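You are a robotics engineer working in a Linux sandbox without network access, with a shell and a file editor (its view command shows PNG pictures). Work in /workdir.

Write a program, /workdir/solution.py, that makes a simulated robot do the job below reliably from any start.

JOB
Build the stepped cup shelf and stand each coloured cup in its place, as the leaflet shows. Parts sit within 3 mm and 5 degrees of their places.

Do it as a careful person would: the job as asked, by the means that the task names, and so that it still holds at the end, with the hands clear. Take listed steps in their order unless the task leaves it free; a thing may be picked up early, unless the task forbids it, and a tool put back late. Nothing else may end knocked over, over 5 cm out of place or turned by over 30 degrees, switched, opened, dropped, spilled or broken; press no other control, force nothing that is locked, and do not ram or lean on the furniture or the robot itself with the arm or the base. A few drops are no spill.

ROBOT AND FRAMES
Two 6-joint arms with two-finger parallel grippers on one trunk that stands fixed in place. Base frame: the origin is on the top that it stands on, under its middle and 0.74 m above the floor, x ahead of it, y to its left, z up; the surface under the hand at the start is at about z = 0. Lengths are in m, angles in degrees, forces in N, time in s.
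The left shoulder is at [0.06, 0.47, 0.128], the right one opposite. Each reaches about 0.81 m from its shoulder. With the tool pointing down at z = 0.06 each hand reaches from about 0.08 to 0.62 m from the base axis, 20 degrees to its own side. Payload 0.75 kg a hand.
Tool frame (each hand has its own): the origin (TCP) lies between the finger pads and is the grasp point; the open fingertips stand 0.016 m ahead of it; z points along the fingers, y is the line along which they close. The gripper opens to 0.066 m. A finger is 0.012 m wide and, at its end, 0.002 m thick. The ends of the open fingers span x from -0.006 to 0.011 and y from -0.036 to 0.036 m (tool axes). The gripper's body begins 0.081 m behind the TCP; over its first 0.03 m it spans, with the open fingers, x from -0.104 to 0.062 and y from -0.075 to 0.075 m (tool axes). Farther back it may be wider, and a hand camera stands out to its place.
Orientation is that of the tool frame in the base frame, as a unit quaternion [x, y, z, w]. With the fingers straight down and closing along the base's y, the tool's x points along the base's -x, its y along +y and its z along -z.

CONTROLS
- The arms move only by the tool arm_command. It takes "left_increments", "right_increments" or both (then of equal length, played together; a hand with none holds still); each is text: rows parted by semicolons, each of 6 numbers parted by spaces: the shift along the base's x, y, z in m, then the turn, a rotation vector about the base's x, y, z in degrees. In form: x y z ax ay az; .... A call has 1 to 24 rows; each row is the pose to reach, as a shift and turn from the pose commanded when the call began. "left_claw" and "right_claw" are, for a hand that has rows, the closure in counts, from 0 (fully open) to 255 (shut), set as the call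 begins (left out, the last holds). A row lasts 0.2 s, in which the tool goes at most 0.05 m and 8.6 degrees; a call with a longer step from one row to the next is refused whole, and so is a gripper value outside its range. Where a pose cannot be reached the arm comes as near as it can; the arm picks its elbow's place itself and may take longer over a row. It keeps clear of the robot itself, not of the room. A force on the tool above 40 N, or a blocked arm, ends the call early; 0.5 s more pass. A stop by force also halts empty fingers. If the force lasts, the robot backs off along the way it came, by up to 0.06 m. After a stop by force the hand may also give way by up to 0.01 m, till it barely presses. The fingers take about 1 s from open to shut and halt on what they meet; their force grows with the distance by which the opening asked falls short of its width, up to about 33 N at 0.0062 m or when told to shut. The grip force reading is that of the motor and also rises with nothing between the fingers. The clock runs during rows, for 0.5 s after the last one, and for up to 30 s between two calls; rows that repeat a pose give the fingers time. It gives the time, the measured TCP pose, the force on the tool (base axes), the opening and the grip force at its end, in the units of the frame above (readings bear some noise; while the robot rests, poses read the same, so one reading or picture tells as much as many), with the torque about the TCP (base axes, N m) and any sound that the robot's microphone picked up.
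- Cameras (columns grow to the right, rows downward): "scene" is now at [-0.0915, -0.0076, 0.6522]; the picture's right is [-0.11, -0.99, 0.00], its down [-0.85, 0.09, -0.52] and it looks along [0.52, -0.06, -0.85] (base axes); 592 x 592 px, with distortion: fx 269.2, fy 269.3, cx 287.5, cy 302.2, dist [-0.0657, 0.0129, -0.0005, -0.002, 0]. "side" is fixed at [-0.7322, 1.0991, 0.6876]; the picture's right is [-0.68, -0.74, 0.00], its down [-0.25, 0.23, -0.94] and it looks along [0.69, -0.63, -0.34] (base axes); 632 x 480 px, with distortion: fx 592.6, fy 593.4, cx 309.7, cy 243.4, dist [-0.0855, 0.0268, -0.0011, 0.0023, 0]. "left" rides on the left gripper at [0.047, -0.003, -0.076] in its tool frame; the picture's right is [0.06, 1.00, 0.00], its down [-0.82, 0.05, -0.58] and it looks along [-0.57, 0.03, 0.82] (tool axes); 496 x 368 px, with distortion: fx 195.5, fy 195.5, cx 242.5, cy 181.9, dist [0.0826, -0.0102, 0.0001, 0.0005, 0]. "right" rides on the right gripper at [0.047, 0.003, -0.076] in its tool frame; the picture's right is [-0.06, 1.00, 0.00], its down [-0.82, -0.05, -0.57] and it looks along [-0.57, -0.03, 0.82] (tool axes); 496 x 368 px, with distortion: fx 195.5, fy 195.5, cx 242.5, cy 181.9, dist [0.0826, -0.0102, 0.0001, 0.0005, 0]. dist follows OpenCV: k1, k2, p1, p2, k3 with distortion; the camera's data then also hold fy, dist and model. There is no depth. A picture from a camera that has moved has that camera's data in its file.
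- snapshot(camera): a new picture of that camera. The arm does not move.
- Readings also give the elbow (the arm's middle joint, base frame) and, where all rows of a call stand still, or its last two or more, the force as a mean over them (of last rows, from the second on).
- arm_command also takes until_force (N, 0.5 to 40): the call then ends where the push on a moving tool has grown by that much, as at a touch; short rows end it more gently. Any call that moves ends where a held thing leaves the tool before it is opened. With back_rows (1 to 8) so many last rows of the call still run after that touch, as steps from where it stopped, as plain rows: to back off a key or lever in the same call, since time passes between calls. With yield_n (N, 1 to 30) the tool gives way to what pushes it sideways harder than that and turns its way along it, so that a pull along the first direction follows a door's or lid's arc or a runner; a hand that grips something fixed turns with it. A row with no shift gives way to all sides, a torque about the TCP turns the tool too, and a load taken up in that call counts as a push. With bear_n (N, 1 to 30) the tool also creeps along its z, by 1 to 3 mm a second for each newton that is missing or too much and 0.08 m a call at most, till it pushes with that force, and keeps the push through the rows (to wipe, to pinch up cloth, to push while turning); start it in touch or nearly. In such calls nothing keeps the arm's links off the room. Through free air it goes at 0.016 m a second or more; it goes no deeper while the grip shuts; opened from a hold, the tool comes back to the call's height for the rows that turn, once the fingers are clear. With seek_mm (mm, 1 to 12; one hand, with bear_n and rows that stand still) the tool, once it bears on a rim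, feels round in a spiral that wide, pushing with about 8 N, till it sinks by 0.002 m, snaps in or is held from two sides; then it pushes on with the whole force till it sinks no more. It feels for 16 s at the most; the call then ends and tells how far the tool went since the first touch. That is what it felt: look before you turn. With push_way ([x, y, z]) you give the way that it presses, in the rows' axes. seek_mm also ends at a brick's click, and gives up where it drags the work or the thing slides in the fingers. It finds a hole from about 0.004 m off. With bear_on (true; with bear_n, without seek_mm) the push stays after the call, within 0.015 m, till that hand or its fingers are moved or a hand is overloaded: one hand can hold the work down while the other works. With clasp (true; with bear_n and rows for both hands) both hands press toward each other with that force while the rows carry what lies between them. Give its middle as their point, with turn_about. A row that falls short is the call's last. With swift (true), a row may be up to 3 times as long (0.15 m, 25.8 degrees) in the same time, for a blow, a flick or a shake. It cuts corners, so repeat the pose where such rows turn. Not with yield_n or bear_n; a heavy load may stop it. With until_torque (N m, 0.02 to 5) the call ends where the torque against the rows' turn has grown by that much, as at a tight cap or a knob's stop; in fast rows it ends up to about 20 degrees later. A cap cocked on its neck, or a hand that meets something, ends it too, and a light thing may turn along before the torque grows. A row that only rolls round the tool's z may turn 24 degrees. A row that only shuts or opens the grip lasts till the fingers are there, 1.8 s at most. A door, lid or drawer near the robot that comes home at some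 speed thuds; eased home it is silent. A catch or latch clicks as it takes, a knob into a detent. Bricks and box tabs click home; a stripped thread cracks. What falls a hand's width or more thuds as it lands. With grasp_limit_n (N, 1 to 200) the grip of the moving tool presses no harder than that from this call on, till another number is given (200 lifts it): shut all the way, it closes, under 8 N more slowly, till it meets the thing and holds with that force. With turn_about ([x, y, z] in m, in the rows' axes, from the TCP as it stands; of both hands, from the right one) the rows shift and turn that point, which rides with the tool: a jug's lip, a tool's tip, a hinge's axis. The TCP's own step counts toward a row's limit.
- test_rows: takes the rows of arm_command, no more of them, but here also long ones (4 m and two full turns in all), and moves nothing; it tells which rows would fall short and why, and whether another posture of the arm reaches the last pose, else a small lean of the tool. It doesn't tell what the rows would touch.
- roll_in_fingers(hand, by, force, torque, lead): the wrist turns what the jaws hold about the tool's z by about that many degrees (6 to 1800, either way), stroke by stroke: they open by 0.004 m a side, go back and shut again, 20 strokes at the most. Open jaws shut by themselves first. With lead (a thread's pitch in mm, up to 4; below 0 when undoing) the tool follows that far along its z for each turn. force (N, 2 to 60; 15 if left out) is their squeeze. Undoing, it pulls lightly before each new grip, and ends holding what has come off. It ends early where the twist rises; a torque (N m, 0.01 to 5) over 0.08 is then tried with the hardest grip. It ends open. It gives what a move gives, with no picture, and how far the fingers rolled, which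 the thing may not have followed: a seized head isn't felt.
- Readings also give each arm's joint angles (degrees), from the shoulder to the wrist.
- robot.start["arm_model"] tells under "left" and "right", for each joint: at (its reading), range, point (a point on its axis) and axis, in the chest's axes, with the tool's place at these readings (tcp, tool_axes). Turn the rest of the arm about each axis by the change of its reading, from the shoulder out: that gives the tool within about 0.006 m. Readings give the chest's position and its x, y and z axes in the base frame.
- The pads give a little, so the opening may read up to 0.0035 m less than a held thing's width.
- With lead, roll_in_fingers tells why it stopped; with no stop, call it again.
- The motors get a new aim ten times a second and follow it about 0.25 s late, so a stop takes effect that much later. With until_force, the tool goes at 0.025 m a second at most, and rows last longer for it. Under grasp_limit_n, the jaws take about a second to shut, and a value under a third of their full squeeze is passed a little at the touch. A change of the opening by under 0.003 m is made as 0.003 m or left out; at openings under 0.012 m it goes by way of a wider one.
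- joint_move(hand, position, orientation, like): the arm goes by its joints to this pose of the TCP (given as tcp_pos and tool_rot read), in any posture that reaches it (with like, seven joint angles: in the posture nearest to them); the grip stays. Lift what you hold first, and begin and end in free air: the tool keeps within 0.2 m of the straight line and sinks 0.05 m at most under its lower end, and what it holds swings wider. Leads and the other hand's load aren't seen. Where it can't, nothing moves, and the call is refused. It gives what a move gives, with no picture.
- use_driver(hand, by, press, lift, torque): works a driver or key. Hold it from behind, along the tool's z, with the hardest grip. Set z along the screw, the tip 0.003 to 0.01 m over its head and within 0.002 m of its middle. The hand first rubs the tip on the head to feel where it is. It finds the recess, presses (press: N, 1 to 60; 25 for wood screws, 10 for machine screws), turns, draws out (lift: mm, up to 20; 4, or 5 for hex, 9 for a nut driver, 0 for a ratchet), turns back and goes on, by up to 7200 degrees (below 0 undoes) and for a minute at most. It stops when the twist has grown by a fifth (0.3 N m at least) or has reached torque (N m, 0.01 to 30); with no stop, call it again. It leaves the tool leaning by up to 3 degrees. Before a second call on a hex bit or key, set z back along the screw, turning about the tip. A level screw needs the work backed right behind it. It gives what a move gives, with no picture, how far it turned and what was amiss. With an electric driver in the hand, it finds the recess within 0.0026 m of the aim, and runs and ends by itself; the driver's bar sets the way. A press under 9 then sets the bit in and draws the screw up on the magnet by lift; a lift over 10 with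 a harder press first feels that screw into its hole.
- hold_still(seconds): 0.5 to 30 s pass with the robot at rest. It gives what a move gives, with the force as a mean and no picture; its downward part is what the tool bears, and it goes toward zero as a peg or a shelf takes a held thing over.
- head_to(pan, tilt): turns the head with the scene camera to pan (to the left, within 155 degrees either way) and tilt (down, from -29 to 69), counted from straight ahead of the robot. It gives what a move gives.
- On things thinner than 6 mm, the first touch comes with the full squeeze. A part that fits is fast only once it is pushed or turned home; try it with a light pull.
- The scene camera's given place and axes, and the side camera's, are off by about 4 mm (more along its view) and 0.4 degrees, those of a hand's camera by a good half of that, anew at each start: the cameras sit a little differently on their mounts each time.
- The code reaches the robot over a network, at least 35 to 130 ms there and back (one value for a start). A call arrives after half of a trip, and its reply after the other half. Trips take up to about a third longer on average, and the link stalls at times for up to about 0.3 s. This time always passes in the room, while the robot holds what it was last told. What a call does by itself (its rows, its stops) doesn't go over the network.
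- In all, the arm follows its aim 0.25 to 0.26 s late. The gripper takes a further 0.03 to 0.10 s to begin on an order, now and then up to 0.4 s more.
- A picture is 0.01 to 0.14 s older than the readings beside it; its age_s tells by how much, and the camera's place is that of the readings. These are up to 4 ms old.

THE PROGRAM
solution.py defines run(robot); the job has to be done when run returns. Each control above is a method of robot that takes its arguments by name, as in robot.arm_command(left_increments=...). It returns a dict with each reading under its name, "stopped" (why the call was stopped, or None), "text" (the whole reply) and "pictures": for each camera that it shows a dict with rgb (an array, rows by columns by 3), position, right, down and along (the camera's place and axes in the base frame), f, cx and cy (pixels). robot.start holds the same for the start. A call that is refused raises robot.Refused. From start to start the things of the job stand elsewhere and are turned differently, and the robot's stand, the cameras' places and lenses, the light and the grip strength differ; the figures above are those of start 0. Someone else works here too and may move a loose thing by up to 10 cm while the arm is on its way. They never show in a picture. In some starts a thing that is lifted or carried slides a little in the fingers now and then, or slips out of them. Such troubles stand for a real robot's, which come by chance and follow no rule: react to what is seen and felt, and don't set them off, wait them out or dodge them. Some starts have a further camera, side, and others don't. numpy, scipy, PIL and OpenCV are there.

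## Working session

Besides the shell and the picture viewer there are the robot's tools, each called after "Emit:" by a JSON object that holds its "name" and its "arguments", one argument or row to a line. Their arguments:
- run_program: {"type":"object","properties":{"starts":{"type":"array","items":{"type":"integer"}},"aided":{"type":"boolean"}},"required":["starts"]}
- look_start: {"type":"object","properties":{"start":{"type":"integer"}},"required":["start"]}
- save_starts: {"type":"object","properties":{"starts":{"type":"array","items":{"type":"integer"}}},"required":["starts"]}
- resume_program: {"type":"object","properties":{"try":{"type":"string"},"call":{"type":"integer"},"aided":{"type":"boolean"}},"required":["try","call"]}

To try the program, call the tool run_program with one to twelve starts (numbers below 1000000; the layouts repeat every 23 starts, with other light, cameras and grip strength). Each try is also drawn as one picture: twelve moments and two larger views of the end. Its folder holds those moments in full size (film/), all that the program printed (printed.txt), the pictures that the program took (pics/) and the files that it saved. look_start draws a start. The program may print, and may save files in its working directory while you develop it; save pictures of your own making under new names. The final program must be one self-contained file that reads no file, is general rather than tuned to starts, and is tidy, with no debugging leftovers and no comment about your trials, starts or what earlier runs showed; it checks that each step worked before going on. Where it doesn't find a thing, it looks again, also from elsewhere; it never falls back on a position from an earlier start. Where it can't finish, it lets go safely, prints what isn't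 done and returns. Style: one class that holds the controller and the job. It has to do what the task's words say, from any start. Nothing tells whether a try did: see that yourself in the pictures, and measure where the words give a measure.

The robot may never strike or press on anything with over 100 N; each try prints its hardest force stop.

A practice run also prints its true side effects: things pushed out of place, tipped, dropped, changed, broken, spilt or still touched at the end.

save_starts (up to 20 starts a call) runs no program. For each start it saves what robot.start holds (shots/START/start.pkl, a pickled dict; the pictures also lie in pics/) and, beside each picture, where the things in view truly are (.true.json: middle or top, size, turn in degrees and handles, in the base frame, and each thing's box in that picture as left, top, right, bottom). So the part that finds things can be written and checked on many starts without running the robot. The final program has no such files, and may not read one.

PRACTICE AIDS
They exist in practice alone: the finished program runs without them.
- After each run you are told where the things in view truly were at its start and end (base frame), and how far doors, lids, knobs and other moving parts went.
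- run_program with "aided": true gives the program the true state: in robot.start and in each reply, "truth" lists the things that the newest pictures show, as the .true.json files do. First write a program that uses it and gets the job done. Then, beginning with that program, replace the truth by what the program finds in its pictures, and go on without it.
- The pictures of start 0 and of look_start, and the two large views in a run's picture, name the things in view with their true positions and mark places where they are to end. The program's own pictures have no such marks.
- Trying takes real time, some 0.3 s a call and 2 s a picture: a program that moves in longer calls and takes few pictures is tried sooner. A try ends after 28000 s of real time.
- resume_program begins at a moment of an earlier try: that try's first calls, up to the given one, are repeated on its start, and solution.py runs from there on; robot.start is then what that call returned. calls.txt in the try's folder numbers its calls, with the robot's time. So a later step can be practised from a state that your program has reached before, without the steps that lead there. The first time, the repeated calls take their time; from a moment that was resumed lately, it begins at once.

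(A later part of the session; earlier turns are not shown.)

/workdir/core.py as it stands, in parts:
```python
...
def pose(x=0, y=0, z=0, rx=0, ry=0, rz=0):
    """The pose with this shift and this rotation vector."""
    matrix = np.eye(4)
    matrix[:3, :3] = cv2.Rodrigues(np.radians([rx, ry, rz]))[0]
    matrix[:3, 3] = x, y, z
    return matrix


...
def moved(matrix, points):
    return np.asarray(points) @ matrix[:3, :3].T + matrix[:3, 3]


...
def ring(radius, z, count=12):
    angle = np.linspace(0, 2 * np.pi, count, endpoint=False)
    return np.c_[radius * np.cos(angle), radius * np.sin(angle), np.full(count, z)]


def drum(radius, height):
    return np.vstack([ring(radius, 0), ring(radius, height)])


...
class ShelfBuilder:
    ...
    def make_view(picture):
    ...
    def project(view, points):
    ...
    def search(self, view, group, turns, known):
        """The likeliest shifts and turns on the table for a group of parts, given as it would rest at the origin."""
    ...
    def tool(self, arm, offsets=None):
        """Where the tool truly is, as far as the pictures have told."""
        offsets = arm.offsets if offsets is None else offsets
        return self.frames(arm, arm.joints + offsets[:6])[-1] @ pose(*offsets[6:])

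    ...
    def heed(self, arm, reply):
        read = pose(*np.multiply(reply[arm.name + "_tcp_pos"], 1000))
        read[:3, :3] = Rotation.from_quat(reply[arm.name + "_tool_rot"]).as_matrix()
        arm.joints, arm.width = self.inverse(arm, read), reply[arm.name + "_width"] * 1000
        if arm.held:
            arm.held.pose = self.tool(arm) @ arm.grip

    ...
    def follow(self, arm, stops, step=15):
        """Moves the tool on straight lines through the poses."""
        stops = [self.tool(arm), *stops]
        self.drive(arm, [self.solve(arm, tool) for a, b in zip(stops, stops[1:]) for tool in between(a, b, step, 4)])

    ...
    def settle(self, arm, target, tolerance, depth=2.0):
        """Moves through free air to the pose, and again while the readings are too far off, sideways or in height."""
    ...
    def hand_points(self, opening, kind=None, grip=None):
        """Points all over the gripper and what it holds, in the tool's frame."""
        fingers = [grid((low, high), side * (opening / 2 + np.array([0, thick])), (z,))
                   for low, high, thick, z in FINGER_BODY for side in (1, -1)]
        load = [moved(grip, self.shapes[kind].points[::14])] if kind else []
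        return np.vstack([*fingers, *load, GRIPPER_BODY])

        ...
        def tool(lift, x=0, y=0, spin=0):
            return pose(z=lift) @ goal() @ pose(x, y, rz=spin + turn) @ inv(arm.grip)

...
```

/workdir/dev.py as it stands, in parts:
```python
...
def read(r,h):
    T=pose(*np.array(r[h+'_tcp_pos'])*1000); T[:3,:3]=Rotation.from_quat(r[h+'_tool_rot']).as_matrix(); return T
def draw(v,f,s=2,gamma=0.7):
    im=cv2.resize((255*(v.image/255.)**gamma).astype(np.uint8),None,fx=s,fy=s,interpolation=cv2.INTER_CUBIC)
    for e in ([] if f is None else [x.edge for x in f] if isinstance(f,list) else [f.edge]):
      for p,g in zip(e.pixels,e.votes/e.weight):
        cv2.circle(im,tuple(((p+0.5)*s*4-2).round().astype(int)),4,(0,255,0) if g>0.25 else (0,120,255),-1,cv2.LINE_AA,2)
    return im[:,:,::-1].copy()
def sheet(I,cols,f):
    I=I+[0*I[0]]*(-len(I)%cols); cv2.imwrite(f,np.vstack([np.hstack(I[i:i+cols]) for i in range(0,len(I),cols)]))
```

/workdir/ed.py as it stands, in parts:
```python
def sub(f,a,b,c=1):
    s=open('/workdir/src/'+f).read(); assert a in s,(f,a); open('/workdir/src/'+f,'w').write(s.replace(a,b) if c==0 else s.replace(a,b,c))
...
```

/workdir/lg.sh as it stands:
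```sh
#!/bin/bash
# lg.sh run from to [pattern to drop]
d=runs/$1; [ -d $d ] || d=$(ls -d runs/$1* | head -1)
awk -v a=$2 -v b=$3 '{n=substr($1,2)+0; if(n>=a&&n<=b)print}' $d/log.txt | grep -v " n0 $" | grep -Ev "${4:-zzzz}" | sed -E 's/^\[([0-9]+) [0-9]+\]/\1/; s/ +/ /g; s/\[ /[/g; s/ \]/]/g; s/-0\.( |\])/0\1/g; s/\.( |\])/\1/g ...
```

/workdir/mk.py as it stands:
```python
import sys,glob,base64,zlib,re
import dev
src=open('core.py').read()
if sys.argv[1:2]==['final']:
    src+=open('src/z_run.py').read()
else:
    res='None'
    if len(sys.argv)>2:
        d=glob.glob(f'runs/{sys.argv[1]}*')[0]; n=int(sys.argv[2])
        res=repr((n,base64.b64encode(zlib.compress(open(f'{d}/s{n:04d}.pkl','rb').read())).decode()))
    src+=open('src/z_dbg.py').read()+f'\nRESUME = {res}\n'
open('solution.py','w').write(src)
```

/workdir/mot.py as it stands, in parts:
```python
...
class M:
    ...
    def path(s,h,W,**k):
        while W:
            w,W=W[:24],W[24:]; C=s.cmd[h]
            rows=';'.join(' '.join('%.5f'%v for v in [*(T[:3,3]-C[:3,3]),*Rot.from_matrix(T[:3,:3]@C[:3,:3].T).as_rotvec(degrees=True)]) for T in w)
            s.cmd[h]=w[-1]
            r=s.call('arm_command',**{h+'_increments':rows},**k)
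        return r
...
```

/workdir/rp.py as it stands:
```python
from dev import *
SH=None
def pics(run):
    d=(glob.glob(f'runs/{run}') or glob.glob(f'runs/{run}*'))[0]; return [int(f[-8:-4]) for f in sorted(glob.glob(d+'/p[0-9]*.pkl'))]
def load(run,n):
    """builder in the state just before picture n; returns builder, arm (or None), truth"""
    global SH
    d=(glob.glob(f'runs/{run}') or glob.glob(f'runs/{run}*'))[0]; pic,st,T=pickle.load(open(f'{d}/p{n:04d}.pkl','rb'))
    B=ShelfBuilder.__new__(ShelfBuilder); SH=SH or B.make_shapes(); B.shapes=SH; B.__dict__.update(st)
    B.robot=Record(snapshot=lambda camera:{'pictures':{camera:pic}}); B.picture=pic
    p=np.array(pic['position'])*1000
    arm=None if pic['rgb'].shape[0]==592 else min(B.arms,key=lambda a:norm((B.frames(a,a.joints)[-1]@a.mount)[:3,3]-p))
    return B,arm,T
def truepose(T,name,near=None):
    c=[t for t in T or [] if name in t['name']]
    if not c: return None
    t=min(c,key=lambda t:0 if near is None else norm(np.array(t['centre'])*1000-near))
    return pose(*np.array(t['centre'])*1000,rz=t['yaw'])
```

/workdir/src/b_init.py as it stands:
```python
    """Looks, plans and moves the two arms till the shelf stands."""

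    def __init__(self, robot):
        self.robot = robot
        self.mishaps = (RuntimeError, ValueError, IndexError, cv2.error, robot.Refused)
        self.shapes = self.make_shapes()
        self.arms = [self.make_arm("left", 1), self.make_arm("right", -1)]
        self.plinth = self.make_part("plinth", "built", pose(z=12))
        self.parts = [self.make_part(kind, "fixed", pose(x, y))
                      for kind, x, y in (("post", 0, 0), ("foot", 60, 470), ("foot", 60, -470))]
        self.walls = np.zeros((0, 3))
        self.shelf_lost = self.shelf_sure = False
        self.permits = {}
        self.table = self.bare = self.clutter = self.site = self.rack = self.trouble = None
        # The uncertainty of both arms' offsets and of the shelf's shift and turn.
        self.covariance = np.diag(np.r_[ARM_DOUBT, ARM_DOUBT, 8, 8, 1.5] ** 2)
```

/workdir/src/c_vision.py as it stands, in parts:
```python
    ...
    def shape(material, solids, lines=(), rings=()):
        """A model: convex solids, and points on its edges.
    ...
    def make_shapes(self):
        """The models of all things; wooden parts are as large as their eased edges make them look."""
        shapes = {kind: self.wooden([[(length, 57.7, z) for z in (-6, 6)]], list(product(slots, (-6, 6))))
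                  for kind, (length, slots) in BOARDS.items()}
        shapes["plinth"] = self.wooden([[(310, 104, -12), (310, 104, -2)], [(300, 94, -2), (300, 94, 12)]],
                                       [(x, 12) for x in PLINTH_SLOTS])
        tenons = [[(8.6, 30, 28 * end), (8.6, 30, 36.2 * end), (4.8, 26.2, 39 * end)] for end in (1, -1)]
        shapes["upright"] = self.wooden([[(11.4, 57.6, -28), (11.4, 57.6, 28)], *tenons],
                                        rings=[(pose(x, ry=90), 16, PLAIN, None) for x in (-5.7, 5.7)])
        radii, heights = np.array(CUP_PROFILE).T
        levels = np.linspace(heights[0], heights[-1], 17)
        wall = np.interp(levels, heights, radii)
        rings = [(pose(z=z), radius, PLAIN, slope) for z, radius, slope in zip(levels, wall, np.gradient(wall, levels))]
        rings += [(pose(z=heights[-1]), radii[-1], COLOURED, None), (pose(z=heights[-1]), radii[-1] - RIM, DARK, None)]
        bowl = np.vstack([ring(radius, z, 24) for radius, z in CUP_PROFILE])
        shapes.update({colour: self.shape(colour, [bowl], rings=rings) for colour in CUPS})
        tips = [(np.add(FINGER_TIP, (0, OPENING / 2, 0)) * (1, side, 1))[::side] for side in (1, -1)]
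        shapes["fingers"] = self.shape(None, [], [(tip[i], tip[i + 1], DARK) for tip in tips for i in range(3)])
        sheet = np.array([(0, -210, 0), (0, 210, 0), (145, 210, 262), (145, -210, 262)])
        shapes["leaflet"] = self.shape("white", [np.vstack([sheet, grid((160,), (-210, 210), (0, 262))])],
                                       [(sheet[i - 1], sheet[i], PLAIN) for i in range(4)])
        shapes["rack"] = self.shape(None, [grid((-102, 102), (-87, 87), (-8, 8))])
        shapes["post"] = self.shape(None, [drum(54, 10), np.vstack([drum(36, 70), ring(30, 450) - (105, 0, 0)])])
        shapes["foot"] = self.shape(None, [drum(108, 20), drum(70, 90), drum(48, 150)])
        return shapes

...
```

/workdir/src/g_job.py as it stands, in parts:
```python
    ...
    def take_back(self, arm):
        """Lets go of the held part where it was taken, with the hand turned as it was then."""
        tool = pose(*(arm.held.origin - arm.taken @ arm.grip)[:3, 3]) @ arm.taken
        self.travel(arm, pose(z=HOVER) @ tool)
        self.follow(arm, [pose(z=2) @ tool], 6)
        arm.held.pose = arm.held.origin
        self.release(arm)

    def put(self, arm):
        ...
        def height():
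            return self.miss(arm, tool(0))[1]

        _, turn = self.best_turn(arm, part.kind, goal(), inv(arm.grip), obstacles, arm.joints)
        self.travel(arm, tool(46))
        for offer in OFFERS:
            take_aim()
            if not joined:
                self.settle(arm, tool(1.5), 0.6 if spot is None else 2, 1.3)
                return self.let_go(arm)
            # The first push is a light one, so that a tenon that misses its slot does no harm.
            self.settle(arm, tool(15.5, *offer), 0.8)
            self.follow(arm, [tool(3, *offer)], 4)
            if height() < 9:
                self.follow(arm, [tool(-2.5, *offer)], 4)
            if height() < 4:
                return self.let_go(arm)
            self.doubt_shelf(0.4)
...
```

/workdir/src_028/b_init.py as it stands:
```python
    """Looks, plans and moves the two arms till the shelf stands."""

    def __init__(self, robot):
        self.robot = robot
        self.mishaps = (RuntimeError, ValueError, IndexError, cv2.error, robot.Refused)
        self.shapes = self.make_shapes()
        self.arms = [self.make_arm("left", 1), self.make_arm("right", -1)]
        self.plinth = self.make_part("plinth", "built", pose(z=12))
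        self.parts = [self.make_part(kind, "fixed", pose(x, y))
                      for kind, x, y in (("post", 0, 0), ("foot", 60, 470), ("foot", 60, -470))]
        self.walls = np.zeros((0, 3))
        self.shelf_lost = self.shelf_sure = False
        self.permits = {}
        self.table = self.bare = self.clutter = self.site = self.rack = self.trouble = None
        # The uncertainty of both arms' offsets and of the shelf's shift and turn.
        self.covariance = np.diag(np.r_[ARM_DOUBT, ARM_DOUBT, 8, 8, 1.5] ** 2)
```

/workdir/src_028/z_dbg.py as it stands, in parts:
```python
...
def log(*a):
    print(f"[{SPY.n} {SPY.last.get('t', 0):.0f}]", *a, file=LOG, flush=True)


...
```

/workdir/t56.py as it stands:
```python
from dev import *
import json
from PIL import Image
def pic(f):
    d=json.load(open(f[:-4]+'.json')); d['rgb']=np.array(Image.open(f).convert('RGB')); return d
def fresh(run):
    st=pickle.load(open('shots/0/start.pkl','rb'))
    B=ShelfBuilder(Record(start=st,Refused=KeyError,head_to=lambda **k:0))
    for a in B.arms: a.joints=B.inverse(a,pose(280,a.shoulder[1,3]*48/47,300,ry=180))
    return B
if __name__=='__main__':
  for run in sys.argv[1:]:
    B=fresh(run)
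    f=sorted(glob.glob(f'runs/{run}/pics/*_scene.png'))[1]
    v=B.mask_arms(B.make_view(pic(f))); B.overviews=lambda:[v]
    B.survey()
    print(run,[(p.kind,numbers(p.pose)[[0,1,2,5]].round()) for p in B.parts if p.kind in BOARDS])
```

View /workdir/runs/030_start130/pics/000_side.png

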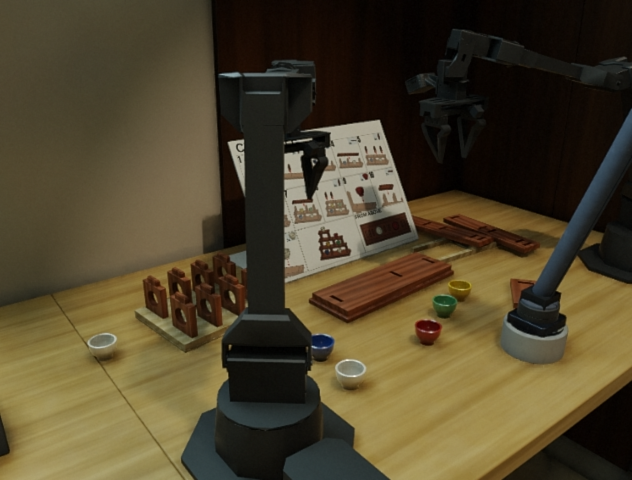

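```bash
cd /workdir && cat > t61.py <<'EOF'
from t56 import *
B=fresh(0); I=[]
fs=[f for f in sorted(glob.glob('runs/0[23][0-9]_start*/pics/000_side.png'))]
print(len(fs)); fs=['runs/030_start130/pics/000_side.png']+fs[::max(1,len(fs)//7)][:7]
for f in fs:
    v=B.make_view(pic(f)); im=draw(v,None,4)
    for r,z,c in ((54,0,(0,255,0)),(54,10,(0,255,0)),(36,70,(0,255,255)),(50,35,(255,0,255))):
        for p in B.project(v,ring(r,z,60)): cv2.circle(im,tuple((p*4+1.5).round().astype(int)),1,c,-1)
    c=(B.project(v,[(0,0,50)])[0]*4).astype(int); im=np.pad(im,((400,400),(400,400),(0,0)))[c[1]+200:c[1]+600,c[0]+240:c[0]+560].copy()
    cv2.putText(im,f[5:17],(5,20),0,.6,(0,0,255),2); I.append(im)
sheet(I,4,'v/m.png')
EOF
python3 t61.py
```

```text
71
```

View /workdir/v/m.png

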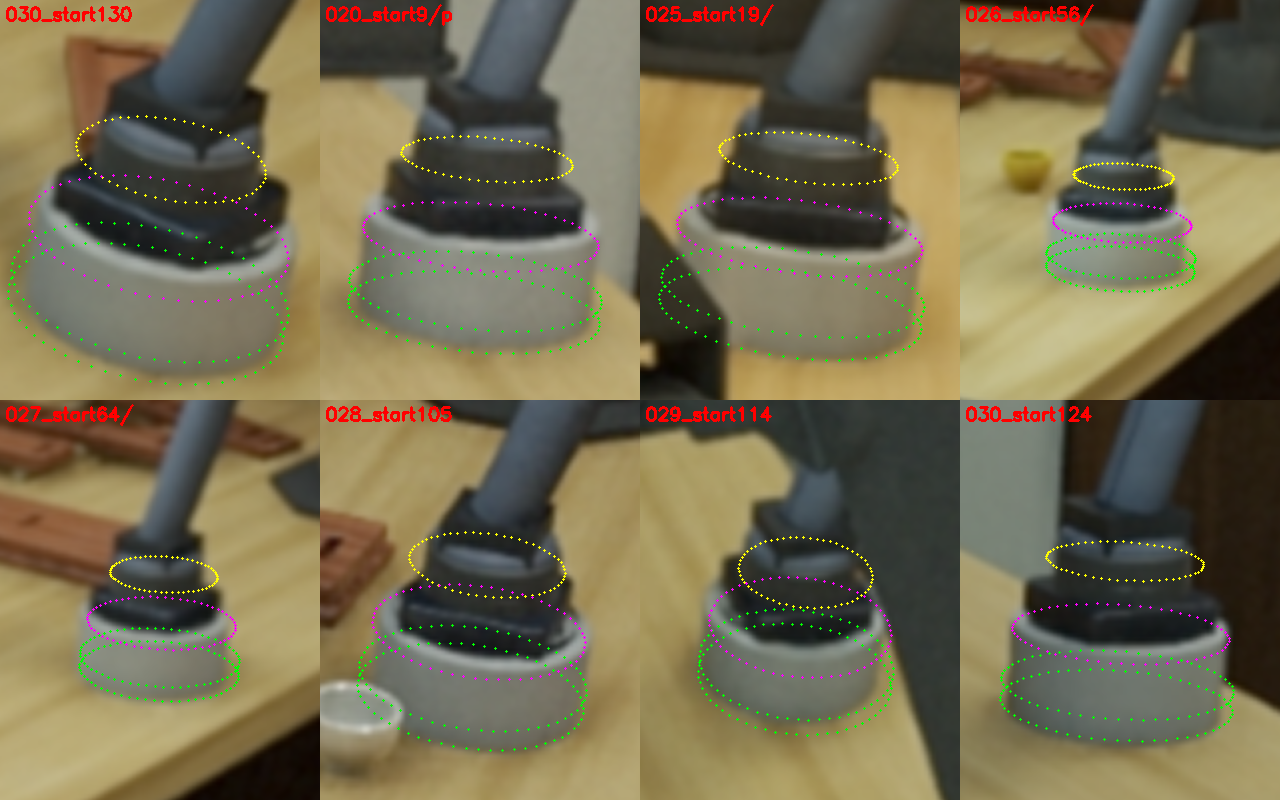

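```bash
cd /workdir && cat > t62.py <<'EOF'
# how near the hand has come to the post, by height
from rp import *
rows=[]
for d in sorted(glob.glob('runs/02[5679]*')+glob.glob('runs/03*')):
    if not os.path.exists(d+'/calls.pkl'): continue
    run=d[5:]; B,_,_=load(run,pics(run)[-3]); C=pickle.load(open(d+'/calls.pkl','rb'))
    for n,name,k,r in C:
        if name!='arm_command': continue
        for arm in B.arms:
            if arm.name+'_increments' not in k or norm(r[arm.name+'_tcp_pos'][:2])>0.17 or r[arm.name+'_tcp_pos'][2]>0.08: continue
            arm.held=None; B.heed(arm,r); t=B.tool(arm)
            P=B.hand_points(arm.width); F=P[:40].reshape(5,2,4,3); F=np.vstack([np.linspace(F[i],F[i+1],8).reshape(-1,3) for i in range(4)])
            F=np.vstack([F,F*(0,1,1)]); p=moved(t,np.vstack([F,P[40:]])); rad=norm(p[:,:2],axis=1)
            e=[rad[(p[:,2]>=a)&(p[:,2]<b)].min(initial=999) for a,b in ((0,42),(42,60),(60,80),(80,100),(100,130))]
            rows.append((min(e[1:4]),run,n,np.round(e),np.round(t[:3,3]),round(arm.width),r[arm.name+'_contact_force']))
rows.sort(key=lambda r:r[0]); seen={}
for r in rows:
    seen[r[1]]=seen.get(r[1],0)+1
    if seen[r[1]]<=(4 if '130' in r[1] else 1) and r[0]<75: print(*r[1:])
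EOF
python3 t62.py
```

```text
029_start107 397 [51. 43. 38. 38. 38.] [  -4. -118.   23.] 66 [0.2, 3.0, 1.2]
027_start60 39 [58. 47. 42. 41. 41.] [61. 99. 19.] 66 [0.2, -0.2, -0.4]
025_start19 101 [94. 81. 71. 44. 55.] [ 79. 115.  27.] 58 [0.2, 1.8, 0.7]
030_start130 42 [80. 69. 61. 45. 44.] [ 20. 121.  20.] 36 [-0.7, 3.9, 15.2]
030_start130 41 [80. 69. 61. 45. 44.] [ 20. 121.  20.] 36 [0.4, 10.3, 16.1]
029_start114 77 [113. 105.  60.  45.  54.] [ 59. 119.  21.] 38 [-0.7, 0.4, 8.5]
030_start130 39 [80. 69. 61. 45. 44.] [ 20. 121.  20.] 36 [-0.7, 4.6, 15.5]
030_start130 38 [80. 69. 61. 45. 44.] [ 21. 121.  20.] 36 [2.0, 9.2, 12.9]
029_start120 38 [77. 66. 62. 46. 47.] [ 38. 118.  22.] 39 [-1.2, -0.5, 2.7]
026_start58 35 [118. 111.  63.  47.  56.] [ 59. 125.  25.] 39 [-0.1, -0.7, 2.1]
026_start57 118 [58. 50. 49. 47. 55.] [  56. -116.   19.] 65 [0.1, 1.2, 7.9]
026_start56 121 [81. 68. 64. 48. 48.] [ 39. 119.  24.] 38 [-0.3, 0.2, 1.1]
026_start51 235 [65. 53. 49. 48. 49.] [  39. -119.   23.] 66 [-0.6, -2.6, -0.2]
029_start119 62 [69. 57. 50. 49. 49.] [ 39. 118.  23.] 66 [-0.4, -0.4, -1.8]
026_start46 30 [99. 95. 88. 49. 37.] [91. 63. 23.] 66 [-1.2, -1.4, 2.3]
029_start112 68 [67. 56. 51. 49. 53.] [81. 98. 21.] 66 [0.1, -0.1, 0.0]
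030_start125 76 [82. 69. 65. 49. 49.] [80. 98. 23.] 39 [0.9, -0.4, 5.4]
030_start126 93 [65. 52. 51. 49. 51.] [  58. -118.   25.] 66 [-0.1, -1.0, 1.9]
026_start54 466 [72. 62. 52. 49. 50.] [ 36. 119.  27.] 66 [0.3, -0.5, 2.7]
026_start50 56 [70. 60. 53. 50. 50.] [79. 98. 27.] 66 [-0.7, -1.2, -2.6]
027_start66 216 [73. 61. 52. 50. 44.] [82. 98. 24.] 66 [-0.9, -0.4, 2.3]
029_start118 458 [75. 65. 54. 51. 50.] [ 79. -99.  29.] 66 [-0.4, -0.8, 2.7]
027_start56 79 [70. 59. 53. 51. 51.] [81. 99. 25.] 66 [0.6, 0.3, -1.5]
030_start133 38 [83. 74. 67. 52. 53.] [ 43. 119.  19.] 37 [-1.2, 1.5, 7.8]
026_start49 56 [69. 60. 53. 52. 52.] [  79. -101.   22.] 66 [0.4, -2.7, -0.2]
026_start53 69 [72. 63. 55. 52. 52.] [  37. -121.   24.] 66 [0.8, 1.0, 2.3]
025_start1 301 [73. 63. 55. 52. 52.] [ 78. 102.  27.] 66 [0.8, 1.2, 2.3]
029_start116 285 [71. 62. 54. 53. 52.] [ 79. 102.  24.] 66 [0.7, 2.2, 1.9]
030_start129 538 [71. 59. 54. 53. 52.] [ 39. 121.  19.] 66 [0.3, -0.8, 2.3]
030_start127 36 [72. 62. 55. 53. 52.] [ 37. 123.  23.] 66 [-1.1, -0.5, 2.7]
027_start64 39 [83. 72. 68. 53. 53.] [ 42. 121.  19.] 38 [-0.7, -0.2, 7.3]
027_start63 38 [74. 62. 56. 53. 53.] [ 80. 102.  26.] 66 [0.5, -0.3, 1.3]
030_start132 38 [110. 101.  68.  54.  50.] [ 79. 120.  21.] 37 [-1.1, 0.9, 4.7]
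029_start115 173 [112. 104.  68.  55.  52.] [ 83. 117.  24.] 66 [1.4, -0.6, 2.8]
030_start123 70 [125. 117.  71.  56.  63.] [ 40. 144.  22.] 37 [0.1, 1.0, 7.7]
025_start17 37 [113. 102.  70.  56.  52.] [ 80. 121.  23.] 38 [-0.4, 0.2, 5.7]
029_start117 197 [90. 86. 80. 56. 43.] [ -0. 120.  26.] 66 [-0.1, -0.9, 1.6]
026_start48 837 [122. 106.  58.  64.  57.] [  76. -143.   22.] 57 [1.1, -2.1, 5.8]
027_start48 526 [120.  85.  59.  67.  60.] [  77. -145.   21.] 66 [-0.7, -0.4, 1.8]
027_start68 515 [83. 70. 62. 60. 60.] [ 59. 123.  25.] 66 [1.3, -0.4, 2.0]
030_start128 76 [999.  69.  66.  71.  77.] [45. 75. 73.] 66 [-0.5, -0.8, 2.3]
027_start65 735 [143.  89.  70. 110.  76.] [ 102. -140.   18.] 57 [1.0, 4.5, 9.2]
027_start61 38 [91. 81. 74. 72. 64.] [ 77. 124.  23.] 66 [0.1, 0.6, 2.3]
```

```bash
cd /workdir && cat > t63.py <<'EOF'
# forces before and after each opening of the fingers from a hold
from rp import *
rows=[]
for d in sorted(glob.glob('runs/02[5679]*')+glob.glob('runs/03*')):
    if not os.path.exists(d+'/calls.pkl'): continue
    C=[c for c in pickle.load(open(d+'/calls.pkl','rb')) if c[1]=='arm_command']
    for a,b in zip(C,C[1:]):
        for h in('left','right'):
            if b[2].get(h+'_claw')==0 and 0.03<a[3][h+'_width']<0.062:
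                p,q=(np.array(c[3][h+'_tcp_pos'])*1000 for c in(a,b))
                rows.append((d[5:],b[0],a[3][h+'_width']<0.045,a[3][h+'_contact_force'][2],norm(b[3][h+'_contact_force']),norm((q-p)[:2]),q[2]-p[2],p[2]))
for cup in(True,False):
    A=np.array([r[3:] for r in rows if r[2]==cup]); print('cup' if cup else 'wood',len(A))
    for i,n in enumerate(('Fz before','F after','shift','dz')): print('  ',n,np.percentile(A[:,i],[1,10,50,90,99,100]))
for r in rows:
    if r[4]>9 or r[5]>3.5 or r[2] and r[3]>11: print(r[:3],np.round(r[3:],1))
EOF
python3 t63.py | head -50
```

```text
cup 448
   Fz before [-4.2  -3.2   0.    3.2  10.06 15.2 ]
   F after [ 0.45  1.26  2.84  6.68 11.73 18.37]
   shift [ 0.    0.14  0.54  1.21  3.2  11.1 ]
   dz [-2.71 -0.9   0.    0.5   1.95  2.5 ]
wood 606
   Fz before [-4.29  2.3   6.55 11.9  16.79 17.6 ]
   F after [ 0.45  0.99  2.58  5.29  9.82 20.6 ]
   shift [0.   0.14 0.64 1.39 2.3  2.66]
   dz [-5.7  -3.75 -0.5   0.1   0.7   1.5 ]
('025_start19', 688, False) [  4.6   9.4   0.1  -3.6 235.8]
('025_start19', 716, True) [  3.8   9.1   1.3   0.8 247.7]
('026_start51', 805, True) [  3.8  12.2   0.8   0.1 259. ]
('026_start53', 85, True) [10.4 12.1  3.6 -2.8 24.5]
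('026_start53', 518, True) [  1.3  11.    1.7  -1.1 119.3]
('026_start54', 700, True) [  2.8  10.4   0.1   0.1 257.5]
('026_start56', 594, False) [  5.2   9.2   0.1  -2.8 236.9]
('026_start57', 93, True) [-0.5 10.3  0.2  1.2 27.7]
('026_start57', 118, True) [ 8.3  8.   5.2 -8.9 20.8]
('026_start58', 476, False) [  2.9   9.8   0.2   0.  169.9]
('027_start48', 377, True) [  0.3  10.2   0.2   0.1 116.2]
('027_start56', 401, True) [  0.1  11.6   0.9  -1.5 118.3]
('027_start59', 383, True) [  0.7  11.4   0.2   0.4 120.7]
('027_start65', 674, False) [  3.6   9.6   0.5  -3.5 201.1]
('027_start67', 397, True) [ 7.6 18.4  7.1 -0.7 17.9]
('027_start68', 556, False) [  4.2  10.3   0.6  -2.5 166.2]
('029_start114', 78, True) [ 8.5  9.2  7.6 -1.8 24.4]
('029_start115', 449, True) [  2.2  11.9   0.5  -0.2 180.3]
('029_start115', 486, False) [  2.3  10.2   0.8  -1.1 226.4]
('029_start116', 189, False) [-0.1  9.8  0.6 -0.3 16.4]
('029_start120', 778, False) [  3.    9.2   0.2   0.  237.8]
('029_start121', 515, True) [ -1.5   9.3   0.7   2.2 185.1]
('029_start122', 59, True) [12.4  2.6  1.  -3.7 24.2]
('030_start123', 54, False) [17.6 20.6  2.3 -0.3 18.5]
('030_start125', 408, True) [  0.7   9.3   0.4  -0.1 115.4]
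('030_start125', 561, False) [  3.4   9.1   0.7  -3.3 235.1]
('030_start126', 180, True) [-1.  12.8  0.7 -1.4 50.4]
('030_start126', 202, True) [-1.2  9.8  0.7 -0.6 47. ]
('030_start126', 502, False) [  3.6  10.1   0.4  -0.1 236.2]
('030_start128', 379, True) [  0.9  10.8   0.4  -1.  123.3]
('030_start130', 43, True) [15.2  0.1 11.1  1.8 22.2]
('030_start132', 371, True) [  0.7  10.3   0.2   0.4 116.4]
('030_start132', 551, True) [  1.7   9.8   0.6  -0.7 190.6]
('030_start133', 468, False) [  3.8   9.7   0.6  -2.7 235.5]
('030_start134', 99, False) [-0.9 12.1  0.9 -0.2 18.3]
```

```bash
cd /workdir && for a in "027_start67 388 399" "026_start57 108 119" "029_start114 68 79"; do bash lg.sh $a 'fit plinth|plinth true|look' | cut -c1-130; echo; done
```

```text
389 fit yellow 1 m0.44 n110 [-0.1 -0.2 4.3 -0.6 -0.2 0]
389 fit yellow 1 m0.51 n110 [-0.3 -0.8 4.5 -2.5 0.2 0]
389 fit yellow 1 m0.49 n111 [0.1 -0.4 12.2 -1.4 -0.3 0]
389 fit yellow 1 m0.30 n103 [3 -0.5 17.8 -1.2 0.4 0]
389 fit yellow 1 m0.12 n90 [4.1 -0.1 6.3 0 0.3 0]
389 fit short 1 m0.45 n9 [-1 0.2 0 0 0 0]
389 held true-est [1.3 -6.7 0] yaw 12/-59.4 tilt 3/0.6
391 fit yellow 1 m0.50 n110 [-0.1 -0.2 0.1 -0.6 0.1 0]
391 held true-est [1.1 -5.9 0.2] yaw 12/-59.3 tilt 3/0.6
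391 TROUBLE the yellow part has turned too far in the fingers
391 RECOVER
392 follow 1 miss [1.3 1] F [0.6 -0.2 -2.9]
392 TAKE BACK yellow
395 travel left [217.6 555.7 67] room 36
396 follow 1 miss [1.3 -0.8] F [0.4 -1.2 7.6]
397 claw (66,) w63.6 f 0.1
398 follow 1 miss [0.7 1.4] F [-0.2 0.9 -3.5]
398 ===== build_in 10 cpu 66

117 settle 10 [2.5 2.6]
118 claw (66,) w65.2 f 0.1
119 follow 1 miss [4.5 -11.8] F [-0.5 0.3 -4]
119 ===== make_room cpu 45
119 ===== build_in 0 cpu 49
119 PICK upright left lean 10 cost 0.24 [318.5 126 44.1]

68 fit upright 8 m0.53 n412 [-2.3 -0.9 0.6 0.1 0.1 0.4]
68 fit red 1 m0.49 n16 [5.8 -2 0.3 0 0.1 0]
68 fit green 1 m0.56 n79 [1.8 -5.2 -0.3 -0.1 0.1 0]
68 inspect green [5.5 0.1]
69 settle 1 [0.4 -1.8]
70 fit upright 8 m0.52 n454 [-0.3 0.6 0.2 0 0.1 0]
70 fit red 1 m0.50 n14 [5.7 -2.4 0.2 0 0 0]
70 fit green 1 m0.57 n84 [-0.5 -0.1 0.3 -0.1 0.1 0]
70 inspect green [0.6 0.1]
71 follow 1 miss [0.3 -2.8] F [0.6 0.3 2.5]
72 claw (0, 14) w38.0 f 12.2
73 follow 1 miss [0.7 -2.8] F [1.5 -1.5 -3.8]
73 PUT green [60 120 15.1]
74 travel left [60.8 121.4 67.6]
76 fit green 1 m0.62 n104 [-0.2 0.3 0.8 0.1 -0.1 0]
76 fit blue 1 m0.30 n7 [0.7 -0.6 0 0 0 0]
76 fit white 1 m0.60 n21 [5.3 -1.4 0.2 0 0 0]
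76 held true-est [-1.2 -6.7 -1.9] yaw 47/59.9 tilt 0/0.4
77 settle 1 [1.9 0.1]
78 claw (66,) w65.0 f 0.0
79 follow 1 miss [0.9 -2] F [-0.3 0.3 -3.7]
79 ===== slide_plinth cpu 36
79 PICK yellow left lean 10 cost 0.12 [174.4 -41.8 15.4]
```

```bash
cd /workdir && cat > e1.py <<'EOF'
from ed import *
sub('b_init.py' if False else 'c_vision.py','''self.shape(None, [drum(54, 10), np.vstack([drum(36, 70), ring(30, 450) - (105, 0, 0)])])''',
'''self.shape(None, [np.vstack([drum(53, 42), ring(44, 58)]),
                                           np.vstack([drum(36, 70), ring(30, 450) - (105, 0, 0)])])''')
sub('g_job.py','''                self.settle(arm, tool(1.5), 0.6 if spot is None else 2, 1.3)
''','''                # On the table the fingertips would catch as they open if the hand came too low.
                lift, aside, depth = (1.5, 0.6, 1.3) if spot is None else (3, 2, 2.3)
                self.settle(arm, tool(lift), aside, depth)
''')
sub('g_job.py','''self.follow(arm, [pose(z=2) @ tool], 6)''','''self.follow(arm, [pose(z=3) @ tool], 6)''')
EOF
python3 e1.py; python3 mk.py; bash lg.sh 030_start123 108 128 'fit plinth|plinth true|look|TEXT' | cut -c1-130 | grep -v "fit short\|fit long"| head -70
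```

```text
108 follow 12 miss [4.5 -0.6] F [5.1 7.2 -2.9]
110 claw (17,) w17.5 f 0.1
110 RECOVER
111 follow 1 miss [0.9 -0.1] F [0.1 -0.1 -4.1]
112 claw (66,) w66.0 f 0.1
114 travel right [175.1 -64.2 224.3]
115 ===== slide_plinth cpu 44
115 ===== make_room cpu 44
115 PICK medium right lean 10 cost 0.10 [333.4 -513.3 12.8]
117 travel right [333.5 -514.4 75.6]
118 fit medium 1 m0.52 n179 [4.2 -4.4 -2 9.9 0.5 0.3]
118 fit medium 1 m0.49 n263 [-16.3 4.3 -3.9 -8.3 -2.8 -0.1]
118 fit medium 1 m0.44 n142 [-7.9 0.7 1.4 -0.3 0.9 -0.4]
118 fit medium 1 m0.26 n178 [7.8 -0.7 1.5 0.4 -1 -0.5]
118 fit medium 1 m0.36 n162 [9.7 0.5 0.7 0.3 0.2 -0.4]
118 fit medium 1 m0.36 n185 [-4 -0.5 1.1 0.1 -0.8 -0.4]
118 fit medium 1 m0.37 n159 [0.6 0.5 1.2 0 1 -0.5]
118 fit medium 1 m0.35 n185 [5.9 -0.5 1.1 0.3 -1 -0.4]
118 fit medium 1 m0.36 n161 [-8.6 0.5 1.5 -0.3 1.5 -0.5]
118 fit medium 1 m0.30 n197 [-11.6 -0.3 0.7 -0.2 -0.2 -0.4]
118 inspect medium [16.9 179.9]
118 TROUBLE the medium part lies otherwise than planned
118 RECOVER
119 claw (66,) w66.0 f 0.1
120 follow 1 miss [0.4 -0.1] F [0.7 -0.1 -3.4]
121 claw (66,) w66.0 f 0.1
121 ===== make_room cpu 50
121 PICK medium right lean 0 cost 0.14 [340.4 -528.5 10.5]
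122 travel right [333.9 -538.9 71.8]
123 fit medium 1 m0.54 n231 [0 -1.2 0.2 -2.4 -0.2 0.3]
123 fit medium 1 m0.61 n209 [-11.9 1.1 0.5 2.9 -0.8 0.3]
123 fit medium 1 m0.48 n111 [-8 0.1 0 0 0.1 -0.1]
123 fit medium 1 m0.29 n147 [8 -0.1 -0.1 0 0 -0.1]
123 fit medium 1 m0.44 n124 [9.7 0.1 -0.1 0.6 -0.3 -0.1]
123 fit medium 1 m0.36 n153 [-4 0 0.1 -0.4 -0.1 0]
123 fit medium 1 m0.44 n123 [0 0.1 0 0.4 -0.1 -0.1]
123 fit medium 1 m0.37 n153 [-0.5 -0.2 0.9 0 -0.9 -0.1]
123 fit medium 1 m0.44 n124 [-9.9 0.1 0.1 0.2 0.2 -0.1]
123 fit medium 1 m0.39 n154 [9.4 -0.1 0.9 0.4 -0.9 -0.1]
123 inspect medium [12 179.7]
123 TROUBLE the medium part lies otherwise than planned
123 RECOVER
124 claw (66,) w66.0 f 0.0
125 follow 1 miss [1.1 -0.1] F [-0.1 -1 -3.2]
126 claw (66,) w66.0 f 0.1
126 ===== make_room cpu 55
126 PICK medium right lean -10 cost 0.16 [333.5 -518.7 11.5]
128 travel right [320 -525.6 71.6]
```

```bash
cd /workdir && cat > t64.py <<'EOF'
import glob,re,pickle,os
import numpy as np
for d in sorted(glob.glob('runs/0[123]*')):
    if not os.path.exists(d+'/log.txt'): continue
    L=open(d+'/log.txt').read().split('\n'); last=''
    for l in L:
        m=re.match(r'\[(\d+) \d+\] (PICK \w+|===== \w+|PUT \w+)',l)
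        if m: last=m[2]; at=int(m[1])
        m=re.match(r'\[(\d+) \d+\] STOP .*held thing',l)
        if m:
            n=int(m[1]); z=''
            try:
                C={c[0]:c for c in pickle.load(open(d+'/calls.pkl','rb'))}; h='left' if 'left hand' in l else 'right'
                z='z %.0f -> %.0f'%(1000*C[n-1][3][h+'_tcp_pos'][2],1000*C[n][3][h+'_tcp_pos'][2])
            except Exception as e: pass
            print(d[5:],n,last,re.search(r'row \d+',l)[0],z,re.findall(r'thud\w*',l))
EOF
python3 t64.py
```

```text
014_start1 35 PUT long row 3 z 65 -> 96 []
014_start7 284 PICK long row 5 z 17 -> 69 []
015_start3 795 PUT short row 6 z 312 -> 305 []
018_start13 62 ===== slide_plinth row 3 z 34 -> 48 []
018_start14 56 ===== slide_plinth row 6 z 34 -> 74 []
018_start19 64 ===== slide_plinth row 6 z 30 -> 71 []
018_start20 45 PUT long row 15 z 67 -> 102 []
018_start20 567 PICK short row 5 z 33 -> 83 []
019_start14 53 ===== slide_plinth row 4 z 33 -> 53 []
026_start46 404 PICK upright row 8 z 62 -> 114 []
026_start56 140 ===== slide_plinth row 4 z 34 -> 51 []
026_start57 506 PICK short row 8 z 18 -> 69 []
027_start60 250 PICK long row 6 z 27 -> 76 []
027_start61 495 PICK medium row 6 z 19 -> 69 []
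029_start107 545 PICK medium row 6 z 30 -> 80 []
030_start124 442 PICK medium row 6 z 26 -> 78 []
```

```bash
cd /workdir && bash lg.sh 026_start46 400 425 'fit plinth|plinth true|TEXT' | cut -c1-140 | head -50; bash lg.sh 018_start20 38 50 'fit |plinth true|TEXT' | cut -c1-200 | head -20;  bash lg.sh 015_start3 788 797 'fit |plinth true|TEXT' | cut -c1-200 | head -20
```

```text
400 fit upright 2 m0.50 n171 [-0.9 -0.8 -1.3 0.1 0.5 0.9]
400 look left shelf False d5 off [-0.6 0.4 -0.1 2.4 -1 -0.5 0.5 -0.5 -0.6 -0.1 0.2 -0.1] w65.9
400 fit upright 1 m0.52 n140 [-0.3 0 0.3 0.2 0 -0.1]
401 settle 1 [0.2 0.4]
402 follow 1 miss [2 0.8] F [0.1 -0.2 1.7]
403 claw (0, 200) w56.9 f 30.9
404 STOP arm_command stopped in row 8 (left hand): the held thing left the tool; the commanded pose is now the measured one None
404 TROUBLE the left arm has stopped short: stopped in row 8 (left hand): the held thing left the tool; the commanded pose is now the measur
404 RECOVER
405 claw (66,) w65.9 f 0.1
406 follow 1 miss [2.5 0.6] F [-0.3 -1.3 -3.6]
406 ===== build_in 12 cpu 68
406 PICK upright left lean 0 cost 0.13 [511.5 283 41.8]
408 travel left [280 480 300] room 62
411 travel left [511.3 285.2 107.8] room 21
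412 fit upright 1 m0.59 n98 [-0.7 -1.9 0.3 0 0.1 0.1]
412 look left shelf False d5 off [-0.6 0.4 -0.1 2.4 -1 -0.5 0.5 -0.5 -0.6 -0.1 0.2 -0.1] w65.9
412 fit upright 1 m0.53 n109 [-1.1 0.3 1 0.2 0.5 0]
414 settle 2 [0.5 1.1]
415 follow 1 miss [0.7 1.7] F [1 -0.2 1.8]
416 claw (0, 200) w56.9 f 30.8
417 follow 1 miss [0.4 0.9] F [0 -0.4 -4.1]
417 PUT upright 
419 travel left [158.1 107.5 251.3] room 24
421 fit upright 1 m0.45 n217 [0.3 0 -1 0.1 0.8 0]
421 look left shelf True d7 off [-0.6 0.4 -0.1 2.4 -1 -0.5 0.5 -0.7 -0.4 -0.1 0.2 -0.1] w56.9
421 held true-est [0.3 -3.9 0.3] yaw 100/-79.7 tilt 0/0.7
423 fit upright 1 m0.49 n216 [0 0 0 0.1 -0.1 0]
423 look left shelf True d9 off [-0.6 0.4 -0.1 2.4 -1 -0.4 0.5 -0.8 -0.8 -0.2 0.2 -0.1] w56.9
423 held true-est [0.6 -3.9 -0.8] yaw 100/-79.9 tilt 1/0.1
38 travel right [199.1 -185.1 72.2] room 38
39 look right shelf True off [0.4 0.5 -0.3 -3.5 -0.4 2.1 0.2 -0.2 0 0.1 0.2 0] w66.0
39 measure long [(149.3, 50.3, 0.6), (123.8, 24.3, 0.57)]
41 settle 2 [0.3 0]
42 follow 1 miss [1.2 -1.2] F [0.8 -0.4 7]
43 claw (0, 200) w57.5 f 32.5
44 follow 1 miss [1.8 -1.5] F [0.9 -0.6 -6.2]
44 PUT long [100 -220 6]
45 STOP arm_command stopped in row 15 (right hand): the held thing left the tool; the commanded pose is now the measured one None
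45 TROUBLE the right arm has stopped short: stopped in row 15 (right hand): the held thing left the tool; the commanded pose is now the measured one
45 RECOVER
46 claw (66,) w66.0 f 0.1
47 follow 1 miss [2.5 4.1] F [0.1 -1 -3.1]
50 travel right [280 -480 300] room 101
789 travel right [277.4 67.6 274.2] room 31
790 TROUBLE in recover the shelf is not where it was
790 RECOVER
791 TROUBLE in recover the right arm did not get there: None
791 RECOVER
792 follow 1 miss [3.1 10.8] F [-3.3 -7.3 -3.8]
795 STOP arm_command stopped in row 6 (right hand): the held thing left the tool; the commanded pose is now the measured one None
795 TROUBLE in recover the right arm did not get there: stopped in row 6 (right hand): the held thing left the tool; the commanded pose is now the mea
795 RECOVER
796 claw (66,) w66.0 f 0.0
797 follow 1 miss [1 -2.6] F [-3.4 -0.2 -3.4]
```

```bash
cd /workdir && python3 mk.py final && awk 'length>120' solution.py | wc -l && python3 -c "import solution" && rm -rf src_031 && cp -r src src_031
```

```text
0
```

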